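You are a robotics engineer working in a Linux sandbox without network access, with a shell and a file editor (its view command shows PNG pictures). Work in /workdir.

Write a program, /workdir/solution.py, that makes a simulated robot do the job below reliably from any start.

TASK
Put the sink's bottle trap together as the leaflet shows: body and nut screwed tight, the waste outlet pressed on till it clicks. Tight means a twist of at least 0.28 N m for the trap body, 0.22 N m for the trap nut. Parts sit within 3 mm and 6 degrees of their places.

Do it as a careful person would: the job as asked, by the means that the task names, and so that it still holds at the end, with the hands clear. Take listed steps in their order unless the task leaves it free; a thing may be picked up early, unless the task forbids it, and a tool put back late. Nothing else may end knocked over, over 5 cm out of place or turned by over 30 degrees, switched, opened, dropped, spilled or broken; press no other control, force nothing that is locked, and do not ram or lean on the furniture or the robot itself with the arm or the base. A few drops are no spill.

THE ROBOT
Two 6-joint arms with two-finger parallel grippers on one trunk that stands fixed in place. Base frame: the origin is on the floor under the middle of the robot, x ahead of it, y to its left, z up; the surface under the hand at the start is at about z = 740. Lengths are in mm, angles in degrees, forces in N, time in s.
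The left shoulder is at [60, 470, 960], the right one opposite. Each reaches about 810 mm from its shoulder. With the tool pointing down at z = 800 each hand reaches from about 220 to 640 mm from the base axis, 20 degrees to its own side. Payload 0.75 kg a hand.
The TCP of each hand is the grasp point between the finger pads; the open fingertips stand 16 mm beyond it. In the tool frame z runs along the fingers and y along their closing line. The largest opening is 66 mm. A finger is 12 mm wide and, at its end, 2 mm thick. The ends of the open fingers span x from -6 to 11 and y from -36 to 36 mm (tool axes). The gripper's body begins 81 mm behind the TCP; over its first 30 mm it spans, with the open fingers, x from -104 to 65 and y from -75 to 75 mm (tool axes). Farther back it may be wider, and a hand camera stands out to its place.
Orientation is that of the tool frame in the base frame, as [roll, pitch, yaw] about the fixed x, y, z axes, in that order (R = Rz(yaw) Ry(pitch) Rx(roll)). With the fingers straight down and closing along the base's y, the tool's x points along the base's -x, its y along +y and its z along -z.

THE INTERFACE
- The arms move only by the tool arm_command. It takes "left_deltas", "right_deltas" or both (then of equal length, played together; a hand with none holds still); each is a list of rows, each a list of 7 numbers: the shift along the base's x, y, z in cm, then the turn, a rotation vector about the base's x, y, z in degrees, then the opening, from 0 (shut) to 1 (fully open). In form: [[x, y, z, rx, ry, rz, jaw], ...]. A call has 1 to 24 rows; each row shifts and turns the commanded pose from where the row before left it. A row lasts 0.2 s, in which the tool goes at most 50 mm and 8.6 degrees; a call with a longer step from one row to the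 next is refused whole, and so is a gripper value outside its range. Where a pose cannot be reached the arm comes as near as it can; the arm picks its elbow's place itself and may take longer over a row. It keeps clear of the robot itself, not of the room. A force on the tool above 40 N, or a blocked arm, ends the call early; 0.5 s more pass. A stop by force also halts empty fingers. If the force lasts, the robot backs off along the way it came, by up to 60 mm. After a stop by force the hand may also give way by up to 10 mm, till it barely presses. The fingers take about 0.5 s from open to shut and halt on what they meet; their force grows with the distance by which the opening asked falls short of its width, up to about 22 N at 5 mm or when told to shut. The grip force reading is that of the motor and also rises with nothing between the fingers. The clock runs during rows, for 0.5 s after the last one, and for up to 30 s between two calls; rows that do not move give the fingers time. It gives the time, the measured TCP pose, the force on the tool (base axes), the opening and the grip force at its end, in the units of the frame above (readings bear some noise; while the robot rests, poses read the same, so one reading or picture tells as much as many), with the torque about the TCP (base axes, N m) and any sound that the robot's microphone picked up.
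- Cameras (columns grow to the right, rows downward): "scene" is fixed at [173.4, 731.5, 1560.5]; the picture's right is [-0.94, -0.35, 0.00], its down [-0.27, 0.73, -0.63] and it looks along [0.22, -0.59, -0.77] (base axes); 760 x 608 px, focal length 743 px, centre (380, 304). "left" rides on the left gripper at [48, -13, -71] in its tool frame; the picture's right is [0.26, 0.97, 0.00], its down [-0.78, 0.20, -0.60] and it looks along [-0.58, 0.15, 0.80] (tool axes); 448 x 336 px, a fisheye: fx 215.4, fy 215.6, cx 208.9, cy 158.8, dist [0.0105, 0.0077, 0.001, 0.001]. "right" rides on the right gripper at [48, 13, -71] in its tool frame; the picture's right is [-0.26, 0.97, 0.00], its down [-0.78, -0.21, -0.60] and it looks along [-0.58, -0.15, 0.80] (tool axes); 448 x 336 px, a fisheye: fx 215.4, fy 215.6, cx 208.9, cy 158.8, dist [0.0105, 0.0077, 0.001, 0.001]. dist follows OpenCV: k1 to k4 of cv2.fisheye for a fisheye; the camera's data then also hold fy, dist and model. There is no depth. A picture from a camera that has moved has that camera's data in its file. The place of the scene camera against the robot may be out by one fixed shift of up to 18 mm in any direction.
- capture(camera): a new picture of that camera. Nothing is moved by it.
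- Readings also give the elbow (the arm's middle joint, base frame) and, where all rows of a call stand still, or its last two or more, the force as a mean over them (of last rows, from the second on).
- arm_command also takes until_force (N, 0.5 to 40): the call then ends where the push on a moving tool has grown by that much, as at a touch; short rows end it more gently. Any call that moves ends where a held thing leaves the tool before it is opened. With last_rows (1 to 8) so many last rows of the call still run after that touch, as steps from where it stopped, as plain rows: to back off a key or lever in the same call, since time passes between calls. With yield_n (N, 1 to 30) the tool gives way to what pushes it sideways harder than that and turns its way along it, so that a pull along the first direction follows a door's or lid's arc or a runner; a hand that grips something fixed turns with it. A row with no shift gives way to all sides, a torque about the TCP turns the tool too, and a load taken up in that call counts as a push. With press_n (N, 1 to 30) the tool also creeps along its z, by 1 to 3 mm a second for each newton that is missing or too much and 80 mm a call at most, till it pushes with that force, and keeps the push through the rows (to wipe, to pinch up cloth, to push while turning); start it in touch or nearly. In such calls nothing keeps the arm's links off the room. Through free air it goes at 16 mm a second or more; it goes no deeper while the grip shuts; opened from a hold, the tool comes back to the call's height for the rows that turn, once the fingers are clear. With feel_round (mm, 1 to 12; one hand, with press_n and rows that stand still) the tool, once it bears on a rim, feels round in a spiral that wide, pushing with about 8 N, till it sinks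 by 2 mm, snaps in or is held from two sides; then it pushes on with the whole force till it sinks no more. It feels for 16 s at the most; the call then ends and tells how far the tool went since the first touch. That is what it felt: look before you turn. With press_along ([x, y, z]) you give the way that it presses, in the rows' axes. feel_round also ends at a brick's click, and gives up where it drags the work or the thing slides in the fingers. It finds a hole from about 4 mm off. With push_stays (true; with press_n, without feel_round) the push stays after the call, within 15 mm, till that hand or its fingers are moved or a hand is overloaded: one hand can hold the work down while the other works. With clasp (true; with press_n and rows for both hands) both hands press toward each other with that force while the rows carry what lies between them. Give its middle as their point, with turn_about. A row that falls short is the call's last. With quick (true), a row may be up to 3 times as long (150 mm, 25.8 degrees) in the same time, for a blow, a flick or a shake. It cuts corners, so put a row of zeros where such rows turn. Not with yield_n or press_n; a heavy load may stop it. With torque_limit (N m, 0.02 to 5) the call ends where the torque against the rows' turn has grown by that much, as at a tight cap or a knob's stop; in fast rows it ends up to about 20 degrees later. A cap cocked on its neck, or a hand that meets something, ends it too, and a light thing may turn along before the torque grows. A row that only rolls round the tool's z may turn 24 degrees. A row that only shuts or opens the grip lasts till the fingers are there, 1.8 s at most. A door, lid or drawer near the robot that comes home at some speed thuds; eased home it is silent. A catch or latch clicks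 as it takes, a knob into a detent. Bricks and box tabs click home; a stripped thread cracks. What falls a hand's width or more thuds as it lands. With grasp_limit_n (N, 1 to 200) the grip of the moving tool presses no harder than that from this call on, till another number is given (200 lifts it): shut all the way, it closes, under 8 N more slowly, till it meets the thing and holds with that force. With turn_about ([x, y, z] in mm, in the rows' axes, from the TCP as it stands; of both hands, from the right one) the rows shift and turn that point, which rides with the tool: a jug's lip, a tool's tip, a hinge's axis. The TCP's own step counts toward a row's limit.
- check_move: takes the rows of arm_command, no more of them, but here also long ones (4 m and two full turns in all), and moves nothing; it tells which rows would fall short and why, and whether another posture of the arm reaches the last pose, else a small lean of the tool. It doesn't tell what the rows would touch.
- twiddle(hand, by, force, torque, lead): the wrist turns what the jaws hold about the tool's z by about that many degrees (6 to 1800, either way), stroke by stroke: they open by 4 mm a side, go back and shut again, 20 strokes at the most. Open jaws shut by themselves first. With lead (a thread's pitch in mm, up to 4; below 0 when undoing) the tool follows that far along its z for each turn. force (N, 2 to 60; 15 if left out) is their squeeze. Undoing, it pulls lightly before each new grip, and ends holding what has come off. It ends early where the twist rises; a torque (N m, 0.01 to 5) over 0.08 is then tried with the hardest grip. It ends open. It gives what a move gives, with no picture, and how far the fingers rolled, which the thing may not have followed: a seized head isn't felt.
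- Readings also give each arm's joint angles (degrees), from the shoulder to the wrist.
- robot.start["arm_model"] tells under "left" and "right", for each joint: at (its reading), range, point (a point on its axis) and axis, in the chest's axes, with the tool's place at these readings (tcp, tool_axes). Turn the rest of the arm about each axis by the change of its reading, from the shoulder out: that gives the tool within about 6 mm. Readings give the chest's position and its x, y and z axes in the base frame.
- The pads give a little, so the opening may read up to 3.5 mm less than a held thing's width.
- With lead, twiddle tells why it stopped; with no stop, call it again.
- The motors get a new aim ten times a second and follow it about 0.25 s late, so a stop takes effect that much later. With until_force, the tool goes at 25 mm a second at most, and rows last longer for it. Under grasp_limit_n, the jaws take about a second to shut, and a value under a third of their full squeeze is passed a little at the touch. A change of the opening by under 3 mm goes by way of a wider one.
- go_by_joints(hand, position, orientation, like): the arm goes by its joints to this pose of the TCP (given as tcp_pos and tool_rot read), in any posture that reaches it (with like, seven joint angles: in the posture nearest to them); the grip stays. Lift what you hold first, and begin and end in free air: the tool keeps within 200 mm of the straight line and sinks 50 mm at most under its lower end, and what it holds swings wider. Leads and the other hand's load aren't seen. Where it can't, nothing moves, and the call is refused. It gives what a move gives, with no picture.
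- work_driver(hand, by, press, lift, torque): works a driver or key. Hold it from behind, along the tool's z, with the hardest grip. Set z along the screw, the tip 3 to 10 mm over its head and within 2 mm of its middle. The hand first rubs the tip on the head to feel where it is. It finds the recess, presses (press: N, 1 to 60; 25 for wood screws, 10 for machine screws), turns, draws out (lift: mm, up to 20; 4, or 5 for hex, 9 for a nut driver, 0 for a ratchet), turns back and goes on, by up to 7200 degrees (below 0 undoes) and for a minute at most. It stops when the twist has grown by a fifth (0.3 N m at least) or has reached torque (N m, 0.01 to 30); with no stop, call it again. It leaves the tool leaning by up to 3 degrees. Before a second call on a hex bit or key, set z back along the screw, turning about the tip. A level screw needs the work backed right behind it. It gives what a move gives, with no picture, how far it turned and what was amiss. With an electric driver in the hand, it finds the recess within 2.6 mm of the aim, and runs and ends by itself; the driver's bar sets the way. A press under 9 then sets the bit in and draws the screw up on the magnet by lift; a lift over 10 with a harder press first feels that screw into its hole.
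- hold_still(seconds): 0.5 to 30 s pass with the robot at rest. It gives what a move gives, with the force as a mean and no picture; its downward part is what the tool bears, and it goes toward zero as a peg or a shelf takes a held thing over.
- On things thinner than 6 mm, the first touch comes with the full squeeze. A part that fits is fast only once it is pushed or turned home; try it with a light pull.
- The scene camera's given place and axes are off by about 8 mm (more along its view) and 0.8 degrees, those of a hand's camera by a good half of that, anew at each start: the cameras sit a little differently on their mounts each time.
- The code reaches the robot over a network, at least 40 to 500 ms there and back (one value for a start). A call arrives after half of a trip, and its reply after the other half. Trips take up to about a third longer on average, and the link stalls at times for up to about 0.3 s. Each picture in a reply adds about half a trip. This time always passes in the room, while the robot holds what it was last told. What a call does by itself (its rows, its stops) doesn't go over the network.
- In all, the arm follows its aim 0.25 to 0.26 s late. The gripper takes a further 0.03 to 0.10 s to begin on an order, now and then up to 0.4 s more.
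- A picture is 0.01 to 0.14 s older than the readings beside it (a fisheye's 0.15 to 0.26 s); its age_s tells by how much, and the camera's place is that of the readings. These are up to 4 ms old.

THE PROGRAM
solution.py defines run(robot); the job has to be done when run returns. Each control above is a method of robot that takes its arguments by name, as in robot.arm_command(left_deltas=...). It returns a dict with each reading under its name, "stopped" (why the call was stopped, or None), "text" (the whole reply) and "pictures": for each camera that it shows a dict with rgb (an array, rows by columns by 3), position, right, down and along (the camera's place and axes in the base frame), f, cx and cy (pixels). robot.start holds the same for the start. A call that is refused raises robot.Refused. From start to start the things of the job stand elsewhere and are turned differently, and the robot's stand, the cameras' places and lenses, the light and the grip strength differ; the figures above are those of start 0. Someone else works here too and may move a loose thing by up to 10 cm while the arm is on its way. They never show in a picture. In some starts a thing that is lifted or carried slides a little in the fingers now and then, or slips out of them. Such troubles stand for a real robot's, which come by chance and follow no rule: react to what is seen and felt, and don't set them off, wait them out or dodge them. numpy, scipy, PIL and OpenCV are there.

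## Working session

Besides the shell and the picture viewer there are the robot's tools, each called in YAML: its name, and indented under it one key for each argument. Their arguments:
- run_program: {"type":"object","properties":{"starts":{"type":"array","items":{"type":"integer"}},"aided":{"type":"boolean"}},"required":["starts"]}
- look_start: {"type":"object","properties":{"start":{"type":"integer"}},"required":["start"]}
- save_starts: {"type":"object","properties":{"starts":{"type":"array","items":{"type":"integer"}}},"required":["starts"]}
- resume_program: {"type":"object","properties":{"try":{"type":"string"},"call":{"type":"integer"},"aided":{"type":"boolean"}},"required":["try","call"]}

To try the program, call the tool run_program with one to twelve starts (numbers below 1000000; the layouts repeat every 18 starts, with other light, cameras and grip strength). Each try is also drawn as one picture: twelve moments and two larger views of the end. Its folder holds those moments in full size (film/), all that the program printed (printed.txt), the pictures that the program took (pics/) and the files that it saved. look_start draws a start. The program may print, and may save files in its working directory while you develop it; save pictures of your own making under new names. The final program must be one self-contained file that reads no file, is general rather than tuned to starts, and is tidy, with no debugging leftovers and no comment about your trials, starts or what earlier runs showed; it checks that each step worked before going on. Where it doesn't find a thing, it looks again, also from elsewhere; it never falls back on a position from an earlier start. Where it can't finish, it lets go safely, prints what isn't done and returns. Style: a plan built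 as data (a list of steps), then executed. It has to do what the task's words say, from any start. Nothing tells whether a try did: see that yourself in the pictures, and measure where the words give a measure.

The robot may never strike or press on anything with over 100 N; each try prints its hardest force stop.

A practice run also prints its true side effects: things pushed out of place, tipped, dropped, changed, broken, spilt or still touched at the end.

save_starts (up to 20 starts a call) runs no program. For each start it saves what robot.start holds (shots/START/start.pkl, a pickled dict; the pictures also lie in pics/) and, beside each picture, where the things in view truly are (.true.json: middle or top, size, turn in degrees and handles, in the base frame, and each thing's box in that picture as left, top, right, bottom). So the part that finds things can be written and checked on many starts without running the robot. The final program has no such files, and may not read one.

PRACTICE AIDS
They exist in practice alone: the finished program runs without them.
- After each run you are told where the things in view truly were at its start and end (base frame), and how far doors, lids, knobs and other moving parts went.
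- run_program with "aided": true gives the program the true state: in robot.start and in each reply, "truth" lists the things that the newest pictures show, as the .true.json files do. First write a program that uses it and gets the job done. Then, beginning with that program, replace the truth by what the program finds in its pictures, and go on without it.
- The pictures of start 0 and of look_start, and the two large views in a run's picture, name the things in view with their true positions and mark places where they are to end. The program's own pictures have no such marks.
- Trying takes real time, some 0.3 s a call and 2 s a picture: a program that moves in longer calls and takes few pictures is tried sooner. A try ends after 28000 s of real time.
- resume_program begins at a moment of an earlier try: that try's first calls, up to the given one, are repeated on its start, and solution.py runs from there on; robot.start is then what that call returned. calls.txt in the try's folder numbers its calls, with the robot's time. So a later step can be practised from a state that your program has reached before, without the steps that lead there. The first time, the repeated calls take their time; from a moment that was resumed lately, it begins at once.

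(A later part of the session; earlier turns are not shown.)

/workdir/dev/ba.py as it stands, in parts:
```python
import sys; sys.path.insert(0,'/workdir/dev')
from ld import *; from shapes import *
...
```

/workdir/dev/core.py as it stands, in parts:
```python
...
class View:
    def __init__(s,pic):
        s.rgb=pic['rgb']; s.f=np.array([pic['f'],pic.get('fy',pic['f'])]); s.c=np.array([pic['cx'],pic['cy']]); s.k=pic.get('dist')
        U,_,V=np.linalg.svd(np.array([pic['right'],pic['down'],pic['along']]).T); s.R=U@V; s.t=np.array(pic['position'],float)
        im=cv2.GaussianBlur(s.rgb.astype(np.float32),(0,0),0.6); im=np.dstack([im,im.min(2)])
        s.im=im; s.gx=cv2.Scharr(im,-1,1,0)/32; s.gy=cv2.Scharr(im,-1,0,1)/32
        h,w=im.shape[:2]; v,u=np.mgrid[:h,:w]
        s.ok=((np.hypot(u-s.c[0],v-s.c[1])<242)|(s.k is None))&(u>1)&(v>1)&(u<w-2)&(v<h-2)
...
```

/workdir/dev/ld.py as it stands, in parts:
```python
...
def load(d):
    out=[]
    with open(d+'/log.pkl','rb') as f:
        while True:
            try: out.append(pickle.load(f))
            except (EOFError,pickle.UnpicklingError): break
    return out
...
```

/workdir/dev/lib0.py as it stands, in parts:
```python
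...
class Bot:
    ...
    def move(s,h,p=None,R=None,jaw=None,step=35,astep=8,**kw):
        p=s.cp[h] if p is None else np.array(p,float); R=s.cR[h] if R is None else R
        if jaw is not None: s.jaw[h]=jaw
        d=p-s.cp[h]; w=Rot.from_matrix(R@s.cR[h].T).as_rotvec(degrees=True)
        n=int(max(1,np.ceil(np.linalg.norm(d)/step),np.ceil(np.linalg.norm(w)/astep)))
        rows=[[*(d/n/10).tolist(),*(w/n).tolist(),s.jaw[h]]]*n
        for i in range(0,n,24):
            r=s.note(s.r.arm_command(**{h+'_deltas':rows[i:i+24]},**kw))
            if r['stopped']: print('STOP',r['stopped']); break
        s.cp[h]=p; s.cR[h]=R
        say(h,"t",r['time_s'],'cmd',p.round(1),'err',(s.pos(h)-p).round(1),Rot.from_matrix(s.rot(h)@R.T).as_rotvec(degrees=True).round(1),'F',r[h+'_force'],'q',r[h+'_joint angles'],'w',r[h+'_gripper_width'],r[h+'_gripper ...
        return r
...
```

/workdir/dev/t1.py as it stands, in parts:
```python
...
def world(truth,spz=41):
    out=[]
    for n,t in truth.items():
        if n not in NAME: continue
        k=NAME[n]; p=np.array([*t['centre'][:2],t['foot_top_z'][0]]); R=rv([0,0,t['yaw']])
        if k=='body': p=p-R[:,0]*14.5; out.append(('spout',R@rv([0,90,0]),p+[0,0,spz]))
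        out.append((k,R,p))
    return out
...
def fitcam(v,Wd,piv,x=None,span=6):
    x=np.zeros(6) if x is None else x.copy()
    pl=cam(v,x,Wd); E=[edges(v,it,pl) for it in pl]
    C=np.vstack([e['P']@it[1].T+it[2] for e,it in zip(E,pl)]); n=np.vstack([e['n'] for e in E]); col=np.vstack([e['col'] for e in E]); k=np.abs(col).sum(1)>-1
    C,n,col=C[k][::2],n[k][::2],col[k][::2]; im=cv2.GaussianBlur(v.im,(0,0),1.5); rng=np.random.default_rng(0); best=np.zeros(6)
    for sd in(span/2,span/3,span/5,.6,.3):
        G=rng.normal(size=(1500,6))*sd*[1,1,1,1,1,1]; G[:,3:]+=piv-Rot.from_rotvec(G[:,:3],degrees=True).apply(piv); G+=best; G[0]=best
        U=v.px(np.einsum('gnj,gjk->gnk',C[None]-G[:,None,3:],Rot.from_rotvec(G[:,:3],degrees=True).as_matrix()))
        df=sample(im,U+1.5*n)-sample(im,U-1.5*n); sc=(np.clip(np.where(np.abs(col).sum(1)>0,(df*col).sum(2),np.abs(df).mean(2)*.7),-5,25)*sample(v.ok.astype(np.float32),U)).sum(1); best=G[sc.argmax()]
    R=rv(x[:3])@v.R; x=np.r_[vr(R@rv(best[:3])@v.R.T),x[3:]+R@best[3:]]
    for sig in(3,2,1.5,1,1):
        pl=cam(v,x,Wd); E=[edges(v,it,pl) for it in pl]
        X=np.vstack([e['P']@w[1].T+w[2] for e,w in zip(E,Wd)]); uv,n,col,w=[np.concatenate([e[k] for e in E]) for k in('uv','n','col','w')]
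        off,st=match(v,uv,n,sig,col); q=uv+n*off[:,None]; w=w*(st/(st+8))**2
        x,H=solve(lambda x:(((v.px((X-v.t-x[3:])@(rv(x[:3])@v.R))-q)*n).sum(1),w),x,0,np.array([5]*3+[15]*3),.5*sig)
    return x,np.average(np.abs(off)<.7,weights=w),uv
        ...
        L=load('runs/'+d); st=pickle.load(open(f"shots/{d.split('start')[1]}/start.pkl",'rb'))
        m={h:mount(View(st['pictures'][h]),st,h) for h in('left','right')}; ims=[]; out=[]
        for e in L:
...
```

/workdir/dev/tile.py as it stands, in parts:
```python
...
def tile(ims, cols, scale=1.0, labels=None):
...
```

```bash
cd /workdir && mkdir -p src
cat > src/00_head.py <<'E'
"""Assembles the sink's bottle trap with two arms, guided by the hand cameras.

Lengths are in mm and angles in degrees; poses are 4 x 4 matrices in the base frame.
"""
from collections import namedtuple
from dataclasses import dataclass

import cv2
import numpy as np
from scipy.spatial.transform import Rotation


class Failed(Exception):
    """A step did not work out."""
E
cat > src/10_geometry.py <<'E'
# ---------------------------------------------------------------- geometry

UP = np.array([0.0, 0.0, 1.0])
norm = np.linalg.norm
inv = np.linalg.inv


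def unit(v):
    return v / np.maximum(norm(v, axis=-1, keepdims=True), 1e-9)


def turn(x=0.0, y=0.0, z=0.0):
    """The pose that turns by a rotation vector."""
    pose = np.eye(4)
    pose[:3, :3] = cv2.Rodrigues(np.radians([float(x), y, z]))[0]
    return pose


def shift(x=0.0, y=0.0, z=0.0):
    pose = np.eye(4)
    pose[:3, 3] = x, y, z
    return pose


def turn_of(pose):
    return Rotation.from_matrix(pose[:3, :3]).as_rotvec(degrees=True)


def apply(pose, points):
    return np.asarray(points, float) @ pose[:3, :3].T + pose[:3, 3]


def on_axis(pose, height):
    return pose[:3, 3] + height * pose[:3, 2]


def nudged(pose, change, pivot):
    """The pose turned by change[:3] about a point, then shifted by change[3:]."""
    move = turn(*change[:3])
    move[:3, 3] = pivot - move[:3, :3] @ pivot + change[3:]
    return move @ pose


def swing(a, b):
    """The smallest rotation vector that takes direction a to direction b."""
    axis = np.cross(a, b)
    return unit(axis) * np.degrees(np.arctan2(norm(axis), a @ b))


def bearing(v):
    return np.degrees(np.arctan2(v[1], v[0]))


def wrap(angle):
    return (angle + 180.0) % 360.0 - 180.0


def tool_pose(point, heading, tilt=0.0):
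    """Fingers down, their closing line level and across the heading, tips tilted toward it."""
    return shift(*point) @ turn(z=heading) @ turn(y=180.0 - tilt)


def solve(residuals, x, spread, scale, rounds=2):
    """Robust least squares for x, which is expected within spread of zero.

    residuals(x) gives errors and their weights. Returns x and its information matrix.
    """
    for _ in range(rounds):
        r, weight = residuals(x)
        slopes = np.stack([(residuals(x + 0.01 * e)[0] - r) / 0.01 for e in np.eye(len(x))], 1)
        weight = weight / (1 + (r / scale) ** 2)
        info = slopes.T @ (slopes * weight[:, None]) + np.diag(spread ** -2.0)
        x = x - np.linalg.solve(info, slopes.T @ (r * weight) + x / spread ** 2)
    return x, info
E
cat > src/20_arm.py <<'E'
# ---------------------------------------------------------------- the arms

UPPER_ARM = np.array([59.55, 0.0, 300.0])
FOREARM, HAND = 300.0, 199.75
JOINT_LOW = np.array([-170, -95, 24, -80, -100, -170])
JOINT_HIGH = np.array([170, 66, 170, 80, 122, 170])
JOINT_PLAY = np.array([0.22, 0.78, 0.42, 0.14, 0.2, 0.32])
JOINT_SAG = np.array([0.0, -0.7, -0.35, 0.0, -0.1, 0.0])
MAX_OPENING = 66.0
TIPS = np.array([2.5, 0.0, 16.0])


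class Arm:
    """One arm, steered in joint space so that the play of each joint can be taken up."""

    def __init__(self, rig, side):
        self.rig, self.side = rig, side
        start = rig.robot.start
        model = start["arm_model"][side]
        self.shoulder = np.add(model["point"][1], start["chest position"])
        self.sense = np.sign(model["axis"][0][2])
        self.offset = np.zeros(6)
        self.sag = JOINT_SAG.copy()
        self.opening = MAX_OPENING
        self.mount = None
        self.read(start)
        self.aim = self.joints + self.sag

    def read(self, reply):
        side = self.side
        self.reading = shift(*reply[side + "_tcp_pos"])
        self.reading[:3, :3] = Rotation.from_euler("xyz", reply[side + "_tool_rot"], degrees=True).as_matrix()
        angles = np.delete(reply[side + "_joint angles"], 2)
        self.joints = angles + 0.7 * np.clip(self.inverse(self.reading) - angles, -0.15, 0.15)
        self.width = reply[side + "_gripper_width"]
        self.force = np.array(reply.get(side + "_mean force", reply[side + "_force"]))
        self.moment = np.array(reply[side + "_moment"])

    def links(self, q):
        """The frames of the upper arm, the forearm and the tool."""
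        s = self.sense
        upper = shift(*self.shoulder) @ turn(z=s * q[0]) @ turn(y=q[1])
        fore = upper @ shift(*UPPER_ARM) @ turn(y=q[2]) @ turn(z=s * q[3])
        return upper, fore, fore @ shift(z=FOREARM) @ turn(y=q[4]) @ turn(z=s * q[5]) @ shift(z=HAND)

    def forward(self, q):
        return self.links(q)[2]

    def inverse(self, pose):
        wrist = on_axis(pose, -HAND) - self.shoulder
        d, a, b = norm(wrist), norm(UPPER_ARM), FOREARM
        lean = np.degrees(np.arccos(wrist[2] / d) - np.arccos(np.clip((d * d + a * a - b * b) / (2 * d * a), -1, 1)))
        bend = np.degrees(np.arccos(np.clip((d * d - a * a - b * b) / (2 * a * b), -1, 1)))
        crook = np.degrees(np.arctan2(UPPER_ARM[0], UPPER_ARM[2]))
        rest = (turn(z=bearing(wrist)) @ turn(y=lean + bend)).T @ pose
        roll = wrap(2 * bearing(rest[:, 2])) / 2
        rest = turn(z=-roll) @ rest
        pitch, spin = bearing((rest[2, 2], rest[0, 2])), bearing((rest[1, 1], rest[1, 0]))
        s = self.sense
        return np.array([s * bearing(wrist), lean - crook, bend + crook, s * roll, pitch, s * spin])

    def jacobian(self, q, point):
        """Turn (rows 0-2) and shift (rows 3-5) of a point on the tool for a degree of each joint."""
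        upper, fore, tool = self.links(q)
        s, wrist = self.sense, on_axis(fore, FOREARM)
        axes = np.array([s * UP, upper[:3, 1], upper[:3, 1], s * fore[:3, 2], fore[:3, 1], s * tool[:3, 2]])
        through = np.array([self.shoulder, self.shoulder, fore[:3, 3], wrist, wrist, wrist])
        return np.vstack([axes.T, np.radians(np.cross(axes, point - through)).T])

    @property
    def pose(self):
        """Where the tool is, with the calibrated joint offsets."""
        return self.forward(self.joints + self.offset)

    def joints_for(self, pose):
        return self.inverse(pose) - self.offset

    def slack(self, pose):
        """How many degrees the joints keep from their ends at this pose."""
        q = self.joints_for(pose)
        return min((q - JOINT_LOW).min(), (JOINT_HIGH - q).min())

    def heading_to(self, point):
        return bearing(point[:2] - self.shoulder[:2])

    def play(self, q):
        reach = norm(self.forward(q)[:2, 3] - self.shoulder[:2])
        return JOINT_PLAY * [1, np.clip(reach / 490, 0.5, 1.2), 1, 1, 1, 1]

    def send(self, aims):
        """Commands these joint aims, one row each."""
        poses = [self.forward(q) for q in (self.aim, *aims)]
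        rows = [[*((b[:3, 3] - a[:3, 3]) / 10).tolist(), *turn_of(b @ inv(a)).tolist(),
                 float(self.opening / MAX_OPENING)] for a, b in zip(poses, poses[1:])]
        for first in range(0, len(rows), 24):
            reply = self.rig.call("arm_command", **{self.side + "_deltas": rows[first:first + 24]})
            if reply["stopped"] or "out of reach" in reply["text"]:
                self.aim = self.joints + self.sag
                raise Failed(f"the {self.side} arm stopped short: {reply['stopped'] or 'out of reach'}")
        self.aim = np.array(aims[-1])

    def follow(self, path, step=35.0, learn=True):
        """Leads the joints along a path; each aim runs ahead of its joint by that joint's play."""
        start = before = self.joints
        lead, aims = self.aim - before, [self.aim]
        way = np.zeros(6)
        for q in path:
            moving = np.abs(q - before) > 0.12
            way = np.where(moving, np.sign(q - before), way)
            before = np.where(moving, q, before)
            lead = np.where(moving, self.sag + way * self.play(q), lead)
            a, b = self.forward(aims[-1]), self.forward(q + lead)
            count = int(max(norm(b[:3, 3] - a[:3, 3]) / step, norm(turn_of(b @ inv(a))) / 8.0)) + 1
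            aims.extend(np.linspace(aims[-1], q + lead, count + 1)[1:])
        self.send(aims[1:] + aims[-1:])
        if learn:
            seen = self.aim - self.joints - way * self.play(self.joints)
            self.sag += 0.4 * (seen - self.sag) * (np.abs(self.joints - start) > 1.0)

    def line(self, goal, step=30.0, learn=True):
        """Moves the tool straight to a pose, by about step mm a row."""
        now = self.pose
        change = np.r_[turn_of(goal @ inv(now)), goal[:3, 3] - now[:3, 3]]
        count = int(max(norm(change[3:]) / step, norm(change[:3]) / 6.5)) + 1
        self.follow([self.joints_for(nudged(now, change * (k + 1) / count, now[:3, 3])) for k in range(count)],
                    45.0, learn)

    def settle(self, goal, point=TIPS, within=(0.5, 1.0, 1.0), tries=10):
        """Creeps to a pose till a point of the tool is within (sideways, height, angle) of it."""
        side, height, angle = within
        weight = 1 / np.array([angle, angle, 3 * angle, side, side, height])
        for attempt in range(tries + 1):
            now = self.pose
            at = apply(now, point)
            miss = weight * np.r_[turn_of(goal @ inv(now)), apply(goal, point) - at]
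            if max(norm(miss[:3]), norm(miss[3:5]), abs(miss[5])) <= 1:
                return True
            if attempt == tries:
                return False
            slopes = weight[:, None] * self.jacobian(self.joints + self.offset, at)
            change = self.fewest_joints(slopes, miss)
            way, play = np.sign(change), self.play(self.joints)
            lead = np.maximum(way * (self.aim - self.joints - self.sag), play - 0.12)
            aim = np.where(way != 0, self.joints + self.sag + way * lead + 0.85 * change, self.aim)
            self.send([(self.aim + aim) / 2, aim])

    @staticmethod
    def fewest_joints(slopes, miss):
        """A joint change that removes the miss and leaves alone the joints that hardly help."""
        best = (np.inf, None)
        for choice in range(1, 64):
            used = (choice >> np.arange(6)) & 1
            part = slopes * used
            change = np.linalg.solve(part.T @ part + 0.1 * np.eye(6), part.T @ miss) * used
            cost = norm(part @ change - miss) ** 2 + 0.1 * norm(change) ** 2 + 0.12 * used.sum()
            best = min(best, (cost, change), key=lambda option: option[0])
        return best[1]

    def set_jaws(self, opening):
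        self.opening = min(opening, MAX_OPENING)
        self.send([self.aim] * 2)
E
cat > src/30_shapes.py <<'E'
# ---------------------------------------------------------------- shapes of the parts

AIR, WHITE, BLACK, RED, STEEL = range(5)


def colour_steps():
    """The step in (red, green, blue, least of them) that shows going from one stuff to another."""
    grey, white = (1 / 3, 1 / 3, 1 / 3, 0), (0, 0, 0, 1)
    steps = np.zeros((5, 5, 4))
    for a, b, step in [(AIR, WHITE, white), (BLACK, WHITE, white), (RED, WHITE, white), (BLACK, AIR, grey),
                       (BLACK, STEEL, grey), (RED, AIR, (-0.25, 1, 0, 0)), (BLACK, RED, (1, 0, 0, 0))]:
        steps[a, b], steps[b, a] = step, np.negative(step)
    return steps


COLOUR_STEPS = colour_steps()


class Solid:
    """A solid of revolution.

    Each corner of its profile is (radius, height, stuff of the next side, how plainly the edge shows).
    """

    def __init__(self, profile, place=np.eye(4)):
        self.profile = np.array(profile, float)
        self.place = place
        self.corners = self.profile[:, :2]
        self.sides = np.roll(self.corners, -1, 0) - self.corners
        self.stuff = self.profile[:, 2].astype(int)
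        self.radius, self.height = self.corners.max(0)
        self.middle = (self.height + self.corners[:, 1].min()) / 2
        self.bound = np.hypot(self.radius, self.height - self.middle)

    def hit(self, eye, rays):
        """Distance to the surface and the stuff there along each ray, in the solid's frame."""
        rise = np.where(np.abs(self.sides[:, 1]) < 1e-3, 1e-3, self.sides[:, 1])
        flare = self.sides[:, 0] / rise
        r0, r1 = self.corners[:, 0] + flare * (eye[2] - self.corners[:, 1]), flare * rays[:, 2:]
        a = (rays[:, :2] ** 2).sum(1)[:, None] - r1 ** 2
        b = (rays[:, :2] @ eye[:2])[:, None] - r0 * r1
        c = eye[:2] @ eye[:2] - r0 ** 2
        with np.errstate(invalid="ignore", divide="ignore"):
            root = np.sqrt(b * b - a * c)
            depth = np.stack([(-b - root) / a, (-b + root) / a])
            share = (eye[2] + depth * rays[:, 2:] - self.corners[:, 1]) / rise
            depth = np.where((share >= 0) & (share <= 1) & (depth > 0), depth, np.inf).min(0)
        return depth.min(1), self.stuff[depth.argmin(1)]

    def lines(self, eye, gap):
        """Points, tangents and weights along the rims and the contours seen from the eye."""
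        marks = []
        away = max(np.hypot(eye[0], eye[1]), 1e-6)
        for (r, z, _, weight), (dr, dz) in zip(self.profile, self.sides):
            if weight > 0:
                a = np.linspace(0, 2 * np.pi, int(np.clip(2 * np.pi * r / gap, 12, 120)), endpoint=False)
                c, s, one = np.cos(a), np.sin(a), np.ones_like(a)
                marks.append(np.stack([r * c, r * s, z * one, -s, c, 0 * one, weight * one], 1))
            graze = (r + dr / dz * (eye[2] - z)) / away if dz > 2 else 1.0
            if abs(graze) < 1:
                count = int(max(1, dz / gap * away / np.hypot(away, eye[2] - z)))
                u, one = (np.arange(count) + 0.5) / count, np.ones(count)
                for a in np.arctan2(eye[1], eye[0]) + np.arccos(graze) * np.array([1, -1]):
                    c, s = np.cos(a) * one, np.sin(a) * one
                    marks.append(np.stack([(r + u * dr) * c, (r + u * dr) * s, z + u * dz,
                                           dr * c, dr * s, dz * one, one], 1))
        marks = np.vstack(marks)
        return marks[:, :3], unit(marks[:, 3:6]), marks[:, 6]


def first_hit(placed, rays):
    """Depth and stuff along camera rays among (solid, pose in the camera's frame) pairs."""
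    depth, stuff = np.full(len(rays), np.inf), np.zeros(len(rays), int)
    for solid, pose in placed:
        centre = on_axis(pose, solid.middle)
        near = np.flatnonzero(centre @ centre - (rays @ centre) ** 2 < solid.bound ** 2 + 1)
        if len(near):
            d, s = solid.hit(-pose[:3, 3] @ pose[:3, :3], rays[near] @ pose[:3, :3])
            closer = d < depth[near]
            depth[near[closer]], stuff[near[closer]] = d[closer], s[closer]
    return depth, stuff
E
cat > src/31_profiles.py <<'E'
FAINT = 0.01
SHAPES = {
    "cup": [Solid([(0, 0, WHITE, 0), (28.2, 0, WHITE, FAINT), (28.2, 50.6, WHITE, 0.5), (24.1, 50.6, WHITE, 0.5),
                   (24.1, 65.8, WHITE, 0.5), (22.4, 65.8, WHITE, 1), (22.4, 50.6, WHITE, 0), (21, 50.6, WHITE, 1),
                   (21, 4, WHITE, 0), (0, 4, WHITE, 0)])],
    "seal": [Solid([(25.5, 0.6, BLACK, FAINT), (29.2, 0.6, BLACK, FAINT), (29.2, 2.9, BLACK, FAINT),
                    (25.5, 2.9, BLACK, FAINT)])],
    "body": [Solid([(25.4, 0, WHITE, FAINT), (28.6, 0, WHITE, FAINT), (28.6, 21, WHITE, 0.5), (27, 21, WHITE, FAINT),
                    (27, 59.5, WHITE, 0.3), (19, 67.7, WHITE, 0.3), (19, 83.8, WHITE, 0.5), (16.4, 83.8, WHITE, 1),
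                    (16.4, 20, WHITE, 0), (25.4, 20, WHITE, 0)]),
             Solid([(13.7, 20, WHITE, 0), (16.5, 20, WHITE, 0), (16.5, 58, WHITE, 1), (13.7, 58, WHITE, 1)],
                   shift(z=41) @ turn(y=90))],
    "pipe": [Solid([(13.6, 0, WHITE, 0), (15.9, 0, WHITE, FAINT), (15.9, 89.2, BLACK, 1), (15.9, 96.2, WHITE, 1),
                    (15.9, 99.5, WHITE, 0.5), (13.6, 99.5, WHITE, 1)])],
    "washer": [Solid([(16.3, 0.6, RED, FAINT), (19.7, 0.6, RED, FAINT), (19.7, 8, RED, 0.5), (16.3, 8, RED, 0.5)])],
    "nut": [Solid([(21, 0, WHITE, FAINT), (24.3, 0, WHITE, FAINT), (24.3, 23.8, WHITE, 0.5), (16.6, 23.8, WHITE, 2),
                   (16.6, 21.5, WHITE, FAINT), (21, 21.5, WHITE, 0)])],
    "outlet": [Solid([(16.2, 0, STEEL, FAINT), (19.5, 0, STEEL, FAINT), (19.5, 22, STEEL, FAINT), (26, 22, STEEL, FAINT),
                      (26, 40, STEEL, FAINT), (29.5, 40, STEEL, FAINT), (29.5, 42, STEEL, 1), (23.5, 42, STEEL, 1),
                      (23.5, 26, STEEL, 0.3), (14, 26, STEEL, 0.5)])],
    "sieve": [Solid([(0, 3, STEEL, 0), (22, 3, STEEL, FAINT), (22, 15.5, STEEL, 1), (20, 15.5, STEEL, 1), (20, 5, STEEL, 0),
                     (2.5, 5, STEEL, 0), (2.5, 27, BLACK, 0), (6.5, 27, BLACK, 1), (6.5, 36.5, BLACK, 1), (0, 36.5, BLACK, 0)])],
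}
E
cat > src/40_vision.py <<'E'
# ---------------------------------------------------------------- pictures

# Straight edges of a finger: two ends (y from the pad), the way out of the finger, sample count.
FINGER_EDGES = [
    ((-1.24, 0.03, 15.19), (-23.43, 6.12, -46.85), (-1, 0, 0), 30),
    ((-1.10, -0.03, 15.50), (5.73, 0.04, 15.89), (0, -1, 0.3), 8),
    ((8.50, 1.95, 16.38), (14.31, 14.09, -12.23), (1, 0, 0), 24),
    ((5.87, 2.79, -16.94), (9.98, 6.45, -42.21), (-1, 0, 0), 12),
    ((10.42, 6.47, -43.59), (19.18, 7.41, -52.94), (0, 0, -1), 8),
    ((-0.92, 7.21, -56.17), (15.72, 7.78, -56.00), (0, 0, 1), 8),
    ((-18.25, 7.62, -59.65), (-18.25, 7.62, -65.49), (-1, 0, 0), 4),
]
# Corners of the convex pieces of a finger.
FINGER_PIECES = [
    [(-1.2, 0, 15.6), (7.5, 0, 16), (8.5, 2, 16.4), (-1.2, 2, 15.6),
     (-26.5, 7, -56), (-20, 25, -56), (21, 26, -44), (19, 6.5, -44)],
    [(x, y, z) for x, z in ((19, -42), (26.5, -49), (27, -57), (19, -62)) for y in (7, 25)],
    [(x, y, z) for x in (-18.3, 21) for y in (7.6, 25) for z in (-50, -68)],
]
Edges = namedtuple("Edges", "points pixels normals steps weights")


def on_finger(points, width, sign):
    return (np.asarray(points, float) + (0, width / 2, 0)) * (1, sign, 1)


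def sample(image, pixels, mode=cv2.INTER_LINEAR):
    pixels = pixels.astype(np.float32)
    return cv2.remap(image, pixels[..., 0], pixels[..., 1], mode, borderMode=cv2.BORDER_CONSTANT)


class View:
    """A hand camera's picture with the camera's pose."""

    def __init__(self, picture):
        self.focal = np.array([picture["f"], picture["fy"]])
        self.centre = np.array([picture["cx"], picture["cy"]])
        self.lens = np.r_[np.asarray(picture["dist"])[::-1], 1.0]
        axes = np.array([picture["right"], picture["down"], picture["along"]]).T
        self.pose = shift(*picture["position"]) @ turn(*turn_of(axes))
        smooth = cv2.GaussianBlur(picture["rgb"].astype(np.float32), (0, 0), 0.6)
        self.image = np.dstack([smooth, smooth.min(2)])
        rows, columns = smooth.shape[:2]
        v, u = np.mgrid[:rows, :columns]
        inside = (u > 1) & (v > 1) & (u < columns - 2) & (v < rows - 2)
        self.clear = (inside & (np.hypot(u - self.centre[0], v - self.centre[1]) < 1.12 * self.focal[0])).astype(np.uint8)

    def project(self, points):
        """Pixels of points given in the camera's frame."""
        off = np.maximum(np.hypot(points[..., 0], points[..., 1]), 1e-9)
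        angle = np.arctan2(off, points[..., 2])
        return self.centre + self.focal * points[..., :2] * (angle * np.polyval(self.lens, angle ** 2) / off)[..., None]

    def pixels(self, points):
        return self.project(apply(inv(self.pose), points))

    def shows(self, pixels):
        return sample(self.clear, pixels, cv2.INTER_NEAREST) > 0

    def hide(self, corners, margin=2):
        """Marks what a convex body covers as unusable."""
        share = np.linspace(0, 1, 7)[:, None, None, None]
        points = apply(inv(self.pose), (corners[:, None] * share + corners[None] * (1 - share)).reshape(-1, 3))
        points = points[unit(points)[:, 2] > 0.2]
        if len(points) > 2:
            hull = cv2.convexHull(np.round(self.project(points)).astype(np.int32))
            cv2.fillConvexPoly(self.clear, hull, 0)
            cv2.polylines(self.clear, [hull], True, 0, 2 * margin)

    def normals(self, points, tangents, outward):
        """Pixels of edge points (camera's frame) and the picture's directions across the edge."""
        pixels = self.project(points)
        along = unit(self.project(points + 0.1 * tangents) - pixels)
        across = np.stack([-along[:, 1], along[:, 0]], 1)
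        return pixels, across * np.sign((across * (self.project(points + 0.1 * outward) - pixels)).sum(1))[:, None]

    def edges(self, thing, others=(), gap=2.5):
        """The edges of a thing that this view should show, about gap pixels apart."""
        to_camera = inv(self.pose)
        own = thing.placed(to_camera)
        lines = []
        for solid, pose in own:
            spacing = gap * norm(on_axis(pose, solid.middle)) / self.focal[0]
            points, tangents, weights = solid.lines(inv(pose)[:3, 3], spacing)
            lines.append(np.c_[apply(pose, points), tangents @ pose[:3, :3].T, weights])
        lines = np.vstack(lines)
        lines = lines[self.shows(self.project(lines[None, :, :3]))[0]]
        points, tangents, weights = lines[:, :3], lines[:, 3:6], lines[:, 6]
        side, distance = unit(np.cross(points, tangents)), norm(points, axis=1)
        beside = [points + side * s for s in (-0.03, 0.03, -0.005 * distance[:, None], 0.005 * distance[:, None])]
        scene = own + [pair for other in others if other is not thing for pair in other.placed(to_camera)]
        depth, stuff = (a.reshape(4, -1) for a in first_hit(scene, unit(np.vstack(beside))))
        weights = np.where(stuff[0] != stuff[1], 1.0, 0.5 * weights)
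        keep = ((depth[:2].max(0) > distance - 0.7) & (stuff[:2] == stuff[2:]).all(0) & stuff[:2].any(0)
                & (weights > FAINT))
        pixels, normals = self.normals(points[keep], tangents[keep], side[keep])
        return Edges(apply(inv(thing.pose) @ self.pose, points[keep]), pixels, normals,
                     COLOUR_STEPS[stuff[0], stuff[1]][keep], weights[keep])

    def contrast(self, pixels, normals, steps, span, mode=cv2.INTER_LINEAR):
        """The colour step across edges: signed where its kind is known, else its size."""
        step = sample(self.image, pixels + span * normals, mode) - sample(self.image, pixels - span * normals, mode)
        size = np.sqrt((step[..., :3] ** 2).mean(-1))
        return np.where(steps.any(-1), (step * steps).sum(-1), 0.8 * size) * self.shows(pixels)

    def match(self, edges, reach):
        """For each edge point, how far along its normal the picture's edge lies, and how sure that is."""
        offsets = np.arange(-2.2 * reach - 0.8, 2.2 * reach + 0.81, 0.4)
        normals = edges.normals[:, None]
        spots = edges.pixels[:, None] + normals * offsets[:, None]
        step = np.maximum(self.contrast(spots, normals, edges.steps[:, None], 0.8, cv2.INTER_CUBIC), 0)
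        inner, usable = step[:, 1:-1], self.shows(spots)
        peak = (inner >= step[:, :-2]) & (inner > step[:, 2:]) & usable[:, :-2] & usable[:, 2:]
        sure = peak * inner / (inner + 12)
        best = (sure * np.exp(-0.5 * (offsets[1:-1] / reach) ** 2)).argmax(1)
        row = np.arange(len(best))
        a, b, c = step[row, best], step[row, best + 1], step[row, best + 2]
        between = np.clip(0.5 * (a - c) / np.minimum(a - 2 * b + c, -1e-6), -0.5, 0.5)
        return offsets[best + 1] + 0.4 * between, sure[row, best]


def grid(*spans):
    """All points of a box; each span is (half size, spacing)."""
    axes = [np.arange(-(half // step), half // step + 1) * float(step) for half, step in spans]
    return np.stack(np.meshgrid(*axes, indexing="ij"), -1).reshape(-1, len(spans))


def find_mount(view, tool, width):
    """The camera's pose in the tool frame, from the outline of the open fingers; and how well it fits."""
    lines = np.vstack([np.c_[on_finger(np.linspace(a, b, count), width, sign),
                             np.tile(np.r_[np.subtract(b, a), out] * (1, sign, 1, 1, sign, 1), (count, 1))]
                       for sign in (1, -1) for a, b, out, count in FINGER_EDGES])
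    points, tangents, outward = lines[:, :3], unit(lines[:, 3:6]), lines[:, 6:]
    given = inv(tool) @ view.pose

    def mount(x):
        return nudged(given, x, given[:3, 3])

    def edges(x):
        axes = mount(x)[:3, :3]
        pixels, normals = view.normals(apply(inv(mount(x)), points), tangents @ axes, outward @ axes)
        return Edges(points, pixels, normals, np.tile(COLOUR_STEPS[BLACK, AIR], (len(points), 1)), None)

    first = edges(np.zeros(6))
    shifts = grid((14, 1), (14, 1), (14, 2))
    spots = view.project(apply(inv(given), points[None, ::2] - shifts[:, None]))
    score = np.clip(view.contrast(spots, first.normals[::2], first.steps[::2], 3.0), -15, 40).sum(1)
    x = np.r_[0, 0, 0, shifts[score.argmax()]]
    for reach in (3, 2, 1.5, 1):
        now = edges(x)
        offset, sure = view.match(now, reach)
        seen = now.pixels + now.normals * offset[:, None]
        x, _ = solve(lambda x: (((view.project(apply(inv(mount(x)), points)) - seen) * now.normals).sum(1),
                                4 * sure ** 2), x, np.repeat([0.4, 5.0], 3), 0.3 * reach)
    return mount(x), np.mean((np.abs(offset) < 0.8) & (sure > 0.3))


class Thing:
    """A part, or several that sit together, as one rigid shape with a pose."""

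    def __init__(self, solids, pose):
        self.solids = solids
        self.pose = pose

    def placed(self, frame):
        return [(solid, frame @ self.pose @ place) for solid, place in self.solids]


def solids_of(name, place=np.eye(4)):
    return [(solid, place @ solid.place) for solid in SHAPES[name]]


def search(view, thing, shifts, others=(), span=1.5):
    """How well the thing's edges meet the picture's for each of these shifts (0 to 1)."""
    edges = view.edges(thing, others, 3.0)
    if len(edges.points) < 12:
        return np.zeros(len(shifts))
    points, _, normals, steps, weights = (a[::len(a) // 120 + 1] for a in edges)
    spots = view.pixels(apply(thing.pose, points)[None] + shifts[:, None])
    step = view.contrast(spots, normals, steps, span)
    return np.maximum(step / (np.abs(step) + 20), -0.2) @ weights / weights.sum()


def agreement(view, thing, others=()):
    """The share of the thing's expected edges that the picture bears out, and their number."""
    edges = view.edges(thing, others)
    if len(edges.points) < 12:
        return 0.0, 0.0
    offset, sure = view.match(edges, 2.0)
    found = np.exp(-0.5 * offset ** 2) * np.clip(sure / 0.45, 0, 1) ** 2
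    return np.average(found, weights=edges.weights), edges.weights.sum()


def fit(views, things, free, others=(), reaches=(3, 2, 1.4, 1)):
    """Adjusts poses till the things' edges lie on those in the pictures.

    free lists (thing or view, pivot, spread): the turn and shift that each may be off by.
    Returns the covariance of these changes.
    """
    first = [item.pose for item, _, _ in free]
    spread = np.concatenate([s for _, _, s in free]).astype(float)
    x, info = np.zeros(len(spread)), np.diag(spread ** -2.0)

    def place(x):
        for (item, pivot, _), pose, change in zip(free, first, x.reshape(-1, 6)):
            item.pose = nudged(pose, change, pivot)

    def residuals(x):
        place(x)
        return np.concatenate([((view.project(apply(inv(view.pose) @ thing.pose, edges.points)) - seen)
                                * edges.normals).sum(1) for view, thing, edges, seen in matches]), weights

    for reach in reaches:
        matches, weights = [], np.zeros(0)
        for view in views:
            for thing in things:
                edges = view.edges(thing, [*things, *others])
                if len(edges.points):
                    offset, sure = view.match(edges, reach)
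                    matches.append((view, thing, edges, edges.pixels + edges.normals * offset[:, None]))
                    weights = np.r_[weights, edges.weights * sure ** 2]
        if matches:
            x, info = solve(residuals, x, spread, 0.5 * reach)
            place(x)
    return inv(info)
E
cat > dev/build.py <<'E'
import glob, os
os.makedirs('/workdir/build',exist_ok=True)
open('/workdir/build/sol.py','w').write('\n\n'.join(open(f).read() for f in sorted(glob.glob('/workdir/src/[0-9]*.py'))))
E
cat > dev/hooks.py <<'E'
import os; os.environ['OPENBLAS_NUM_THREADS']='1'
import sys, pickle, time; sys.path[:0]=['/workdir/build','/workdir/dev']
import sol; from sol import *
cv2.setNumThreads(1); np.set_printoptions(suppress=True,linewidth=200,precision=1)
S=dict(calls=0,truth={},pics=0,t=0,last=None)
def say(*a):
    with open('dbg.txt','a') as f: print(f"[{S['calls']}]",*a,file=f)
SKIP=('left_','right_','chest','left joints','right joints','text','truth','pictures','time_s','taken')
class Spy:
    def __init__(s,r):
        s._r=r; s.start=r.start; s.Refused=r.Refused; s._note(r.start)
    def _note(s,r):
        for t in r.get('truth',[]): S['truth'][t['name'].split()[-1]]=t
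    def __getattr__(s,n):
        def f(**kw):
            r=getattr(s._r,n)(**kw); S['calls']+=n!='check_move'; s._note(r); S['t']=r.get('time_s',S['t'])
            x={k:v for k,v in r.items() if not k.startswith(SKIP) and v}
            if x and n!='check_move': say('  REPLY',n,x)
            with open('calls.pkl','ab') as fh: pickle.dump((S['calls'],n,kw,{k:v for k,v in r.items() if k!='pictures'}),fh)
            return r
        return f
def draw(view,things,others=(),scale=3,size=None,center=None):
    im=cv2.resize(np.ascontiguousarray(np.clip(view.image[...,2::-1],0,255).astype(np.uint8)),None,fx=scale,fy=scale,interpolation=cv2.INTER_CUBIC); al=[]
    for th,c in zip(things,[(0,255,0),(255,0,255),(0,255,255),(255,255,0)]*4):
        uv=view.edges(th,[*things,*others],3).pixels; al.append(uv)
        for u in np.round((uv+.5)*scale-1).astype(int): im[max(u[1],0):u[1]+2,max(u[0],0):u[0]+2]=c
    if size:
        al=np.vstack(al+[np.zeros((0,2))]); c=view.pixels(center) if center is not None else (al.min(0)+al.max(0))/2 if len(al) else view.centre
        im=cv2.getRectSubPix(im,(size,size),tuple(np.round(c*scale)+.5))
    return np.ascontiguousarray(im[::-1,::-1])
def tr(n):
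    t=S['truth'].get(n); return t and f"{n} {np.array(t['centre'])} z{t['foot_top_z']} yaw {t['yaw']} tilt {t['tilt']}"
def true_pose(n,truth=None):
    t=(truth or S['truth'])[n]; return shift(*t['centre'][:2],t['foot_top_z'][0])@turn(z=t['yaw'])@shift(-14.5*(n=='body'))
E
cat > dev/exp.py <<'E'
from hooks import *
class XRig:
    def __init__(s,robot):
        s.robot=Spy(robot); s.arms={h:Arm(s,h) for h in('left','right')}; s.T={}; s.grip={}
        for h,a in s.arms.items(): a.mount,q=find_mount(View(robot.start['pictures'][h]),a.reading,a.width); say('mount',a.mount[:3,3],q)
    def call(s,n,**kw):
        r=getattr(s.robot,n)(**kw)
        if 'left_tcp_pos' in r:
            for a in s.arms.values(): a.read(r)
        return r
    def look(s,a,tag=''):
        pic=s.call('capture',camera=a.side)['pictures'][a.side]; v=View(pic); v.pose=a.pose@a.mount
        for b in s.arms.values():
            for sg in(1,-1):
                for p in FINGER_PIECES: v.hide(apply(b.pose,on_finger(p,b.width,sg)),2 if b is a else 4)
        with open('log.pkl','ab') as f: pickle.dump(dict(pic=pic,pose=v.pose,clear=v.clear,tag=tag,cam=a.side,call=S['calls'],truth=dict(S['truth']),tools={h:b.pose for h,b in s.arms.items()},grip=dict(s.grip),T=dict(s.T)),f)
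        return v
    def save(s,name):
        r=s.robot; s.robot=None; pickle.dump((s,dict(S)),open(name+'.pkl','wb')); s.robot=r; say('SAVED',name)
def resume(robot,f):
    g,s=pickle.load(open('/workdir/runs/'+f+'.pkl','rb')); S.update(s); g.robot=Spy(robot); return g
N=[0]
def pic(tag,*ims):
    N[0]+=1; cv2.imwrite(f'v{N[0]:02d}_{tag}.png',np.hstack(ims))
def st(a,goal=None,tag=''):
    say(tag,a.side,'tips',apply(a.pose,TIPS),'' if goal is None else f'miss {goal[:3,3]-a.pose[:3,3]} {turn_of(goal@inv(a.pose))}','lag',(a.aim-a.joints),'F',a.force,'M',np.array2string(a.moment,precision=2),'w',a.width)
GR={'cup':(38,57),'seal':(-1.5,58),'body':(70,38),'pipe':(72,31),'washer':(2,39),'nut':(8,48),'outlet':(35,59),'sieve':(28,13)}
def locate(g,a,n,rng=12):
    th=Thing(solids_of(n),g.T[n]); v=g.look(a,n); sh=grid((rng,1),(rng,1),(0,1)); sc=search(v,th,sh); th.pose=shift(*sh[sc.argmax()])@th.pose
    fit([v],[th],[(th,on_axis(th.pose,GR[n][0]),[1.5,1.5,5,5,5,2.5])]); g.T[n]=th.pose
    say('locate',n,on_axis(th.pose,GR[n][0])-on_axis(true_pose(n),GR[n][0]),'tilt',swing(UP,th.pose[:3,2]),'q %.2f %d'%agreement(v,th)); pic('loc_'+n,draw(v,[th],size=420))
def pick(g,a,n,heading=None,tilt=0,gz=None,high=900):
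    g.T[n]=true_pose(n); z,w=GR[n]; z=z if gz is None else gz; top=SHAPES[n][0].height
    heading=a.heading_to(g.T[n][:3,3]) if heading is None else heading
    G=lambda dz:tool_pose(on_axis(g.T[n],z)+UP*dz,heading,tilt)@shift(*-TIPS)
    a.opening=66; a.line(G(high-740-z)); a.line(G(top-z+22)); locate(g,a,n,16); a.opening=min(66,max(w+18,45))
    a.line(G(top-z+6),8); a.settle(G(top-z+6),within=(1,2,1.5)); locate(g,a,n,4)
    a.line(G(1),5); ok=a.settle(G(0),within=(.8,.8,1.5)); st(a,G(0),f'at {ok}')
    a.set_jaws(0); st(a,None,'shut'); g.grip[n]=inv(a.pose)@g.T[n]; g.grip[n][1,3]-=on_axis(g.grip[n],z)[1]
    a.line(shift(z=15)@a.pose,5); a.line(G(high-740-z)); st(a,None,'lifted'); say(tr(n))
def calib(g,a,poses):
    """joint offsets from truth (dev only)"""
    A=[];b=[]
    for P in poses:
        a.line(P); v=g.look(a,'survey'); W=Thing([p for n in SHAPES for p in solids_of(n,true_pose(n))],np.eye(4)); tcp=a.pose[:3,3]; p0=v.pose
        E=v.edges(W,(),4); rng=np.random.default_rng(0); best=np.zeros(6)
        for sd in(3,2,1,.5,.3):
            G=best+rng.normal(size=(1200,6))*sd; G[0]=best
            X=np.einsum('gnj,gjk->gnk',E.points[None]-tcp-G[:,None,3:],Rotation.from_rotvec(G[:,:3],degrees=True).as_matrix())+tcp
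            best=G[np.clip(v.contrast(v.pixels(X),E.normals,E.steps,2),-5,30).sum(1).argmax()]
        v.pose=nudged(p0,best,tcp); fit([v],[W],[(v,tcp,[3,3,3,4,4,4])]); D=v.pose@inv(p0); J=a.jacobian(a.joints,tcp); e=np.r_[turn_of(D),apply(D,tcp)-tcp]
        say('calib',e,agreement(v,W)[0]); w=1/np.repeat([.3,1.5],3); A.append(J*w[:,None]); b.append((e+J@a.offset)*w)
        M=np.vstack(A); a.offset=np.linalg.solve(M.T@M+np.eye(6)/9,M.T@np.concatenate(b))
    say('offset',a.offset)
E
cat > solution.py <<'E'
import sys; sys.path.insert(0,'/workdir/dev')
from exp import *
def run(robot):
    g=XRig(robot); L,R=g.arms['left'],g.arms['right']
    park={'left':tool_pose([300,380,1000],-20),'right':tool_pose([300,-380,1000],20)}
    L.line(park['left']); calib(g,R,[tool_pose([360,-70,980],50,-10),tool_pose([400,-80,920],20,0)]); R.line(park['right'])
    calib(g,L,[tool_pose([420,250,1000],-30,-15),tool_pose([400,120,920],-20,0)]); g.save('cal')
    for n in ('seal','washer','nut','sieve','outlet','pipe','body','cup'):
        p=true_pose(n)[:3,3]; a,o=(L,R) if p[1]>0 else (R,L); d=norm(p[:2]-a.shoulder[:2]); tilt=np.degrees(np.arcsin(max(0,d-560)/200))
        o.line(park[o.side]); pick(g,a,n,-80 if n=='seal' else None,tilt,high=910+GR[n][0]*.5)
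        back=a.pose; P=tool_pose([310,0,930+GR[n][0]*.5],a.heading_to(np.array([310,0]))*1.5,tilt*0)@shift(*-TIPS); a.line(P)
        th=Thing(solids_of(n),a.pose@g.grip[n]); c=on_axis(th.pose,SHAPES[n][0].middle); v=g.look(a,'held '+n); ims=[draw(v,[th],size=480)]
        for dz,tl in((-15,60),(-60,85)):
            hd=o.heading_to(c); o.line(tool_pose(c,hd,tl)@shift(z=-150)); o.line(shift(*c)@turn(z=hd)@shift(-65,0,dz)@tool_pose([0,0,0],0,tl)); v=g.look(o,'side '+n); ims.append(draw(v,[th],size=480))
        pic('held_'+n,*ims); o.line(o.pose@shift(z=-100)); o.line(park[o.side])
        a.line(back); G=g.T[n]@inv(g.grip[n]); a.line(shift(z=12)@G); a.settle(shift(z=8)@G,within=(1.5,3,1.5)); a.line(shift(z=-1)@G,3,False); a.set_jaws(66); a.line(back); say(tr(n))
E
python3 dev/build.py
```

```text
(no output)
```

run_program:
  starts: [2,14]
  aided: true

```text
start 2: the program crashed; ended at 48 s after 31 calls; force stops 0; side effects: trap seal is still touched; picture: runs/008_start2/film.png
truly, at the start (base frame, mm): trap cup middle [437.0, 70.0, 773.0], turned -110.0 degrees; black trap seal middle [293.0, 299.0, 754.0], turned -96.0 degrees; inlet pipe middle [515.0, -203.0, 790.0], turned -65.0 degrees; red washer middle [272.0, -5.0, 744.0], turned -63.0 degrees; waste sieve middle [455.0, -26.0, 758.0], turned 35.0 degrees; trap body middle [454.0, 279.0, 786.0], turned -61.0 degrees; trap nut middle [283.0, 75.0, 752.0], turned 158.0 degrees; waste outlet middle [301.0, -225.0, 765.0], turned -158.0 degrees; blue tray middle [344.0, -197.0, 746.0], turned -82.0 degrees; blue tray middle [354.0, 257.0, 746.0], turned -96.0 degrees
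truly, at the end (base frame, mm): trap cup middle [437.0, 70.0, 773.0], turned -110.0 degrees; black trap seal middle [308.0, 0.0, 924.0], turned -109.0 degrees; inlet pipe middle [515.0, -203.0, 790.0], turned -65.0 degrees; red washer middle [272.0, -5.0, 744.0], turned -63.0 degrees; waste sieve middle [455.0, -26.0, 758.0], turned 35.0 degrees; trap body middle [454.0, 279.0, 786.0], turned -61.0 degrees; trap nut middle [283.0, 75.0, 752.0], turned 158.0 degrees; waste outlet middle [301.0, -225.0, 765.0], turned -158.0 degrees; blue tray middle [344.0, -197.0, 746.0], turned -82.0 degrees; blue tray middle [354.0, 257.0, 746.0], turned -96.0 degrees; bottle trap leaflet middle [643.0, 138.0, 873.0], turned -83.0 degrees
Traceback (most recent call last):
  File "solution.py", line 15, in run
    pic('held_'+n,*ims); o.line(o.pose@shift(z=-100)); o.line(park[o.side])
                         ~~~~~~^^^^^^^^^^^^^^^^^^^^^^
  File "/workdir/build/sol.py", line 217, in line
    self.follow([self.joints_for(nudged(now, change * (k + 1) / count, now[:3, 3])) for k in range(count)],
    ~~~~~~~~~~~^^^^^^^^^^^^^^^^^^^^^^^^^^^^^^^^^^^^^^^^^^^^^^^^^^^^^^^^^^^^^^^^^^^^^^^^^^^^^^^^^^^^^^^^^^^^
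  File "/workdir/build/sol.py", line 207, in follow
    self.send(aims[1:] + aims[-1:])
    ~~~~~~~~~^^^^^^^^^^^^^^^^^^^^^^
  File "/workdir/build/sol.py", line 191, in send
    raise Failed(f"the {self.side} arm stopped short: {reply['stopped'] or 'out of reach'}")
sol.Failed: the right arm stopped short: out of reach

start 14: the program crashed; ended at 51 s after 31 calls; force stops 0; side effects: trap seal is still touched; picture: runs/008_start14/film.png
truly, at the start (base frame, mm): trap cup middle [312.0, 80.0, 773.0], turned 30.0 degrees; black trap seal middle [293.0, 343.0, 754.0], turned -86.0 degrees; inlet pipe middle [446.0, 127.0, 790.0], turned 86.0 degrees; red washer middle [300.0, 161.0, 744.0], turned 88.0 degrees; waste sieve middle [455.0, -226.0, 758.0], turned 112.0 degrees; trap body middle [356.0, 252.0, 786.0], turned -173.0 degrees; trap nut middle [509.0, -31.0, 752.0], turned 143.0 degrees; waste outlet middle [349.0, -243.0, 761.0], turned -165.0 degrees; blue tray middle [317.0, -68.0, 746.0], turned -88.0 degrees; blue tray middle [361.0, 313.0, 746.0], turned -86.0 degrees
truly, at the end (base frame, mm): trap cup middle [312.0, 80.0, 773.0], turned 30.0 degrees; black trap seal middle [307.0, 1.0, 922.0], turned -98.0 degrees; inlet pipe middle [446.0, 127.0, 790.0], turned 86.0 degrees; red washer middle [300.0, 161.0, 744.0], turned 88.0 degrees; waste sieve middle [455.0, -226.0, 758.0], turned 112.0 degrees; trap body middle [356.0, 252.0, 786.0], turned -173.0 degrees; trap nut middle [509.0, -31.0, 752.0], turned 143.0 degrees; waste outlet middle [349.0, -243.0, 761.0], turned -165.0 degrees; blue tray middle [317.0, -68.0, 746.0], turned -88.0 degrees; blue tray middle [361.0, 313.0, 746.0], turned -86.0 degrees
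Traceback (most recent call last):
  File "solution.py", line 15, in run
    pic('held_'+n,*ims); o.line(o.pose@shift(z=-100)); o.line(park[o.side])
                         ~~~~~~^^^^^^^^^^^^^^^^^^^^^^
  File "/workdir/build/sol.py", line 217, in line
    self.follow([self.joints_for(nudged(now, change * (k + 1) / count, now[:3, 3])) for k in range(count)],
    ~~~~~~~~~~~^^^^^^^^^^^^^^^^^^^^^^^^^^^^^^^^^^^^^^^^^^^^^^^^^^^^^^^^^^^^^^^^^^^^^^^^^^^^^^^^^^^^^^^^^^^^
  File "/workdir/build/sol.py", line 207, in follow
    self.send(aims[1:] + aims[-1:])
    ~~~~~~~~~^^^^^^^^^^^^^^^^^^^^^^
  File "/workdir/build/sol.py", line 191, in send
    raise Failed(f"the {self.side} arm stopped short: {reply['stopped'] or 'out of reach'}")
sol.Failed: the right arm stopped short: out of reach
```

```bash
cd /workdir; cut -c1-200 runs/008_start2/dbg.txt | grep -v lifted | head -50
```

```text
[0] mount [ 43.3 -13.2 -72.6] 0.8936170212765957
[0] mount [ 46.9   8.3 -66. ] 0.8563829787234043
[3] calib [ 0.8  3.7 -1.8 -0.4 -4.5  2.3] 0.7135414777753158
[5] calib [-0.   0.5 -0.3  1.5 -0.1 -0.9] 0.6759144005330404
[5] offset [-1.7  0.7 -1.3  3.6  2.4  0.4]
[8] calib [-2.2  0.8  1.6  1.1 -0.6 -1.8] 0.8206993810776784
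[10] calib [-0.1 -1.2 -0.3 -4.8 -1.5  0.4] 0.7574694699360023
[10] offset [-0.7 -0.6  1.1  2.  -1.4  0.6]
[10] SAVED cal
[14] locate seal [-1.4  2.8  0.8] tilt [ 0.3  0.1 -0. ] q 0.98 243
[16] locate seal [-1.4  2.8  1. ] tilt [ 0.1  0.1 -0. ] q 0.98 248
[19] at True left tips [291.4 301.6 751.1] miss [0.2 0.2 0.3] [ 0.  -0.3  0. ] lag [ 0.4  0.  -0.5 -0.5 -0.7  1. ] F [-0.9  2.2  1.5] M [ 0.04  0.07 -0.03] w 66.0
[20] shut left tips [292.7 300.  751.2]  lag [ 0.3  0.  -0.5 -0.5 -0.3  1. ] F [-1.   1.3  1.1] M [ 0.04  0.05 -0.05] w 57.5
[22] seal [291. 300. 929.] z[927.0, 932.0] yaw -97.0 tilt 1
[31]   REPLY arm_command {'right hand out of reach, approached as far as the arm can': "row 2 (row 2: the arm would meet the robot's body; short by 5.0 mm and 0.0 degrees)"}
```

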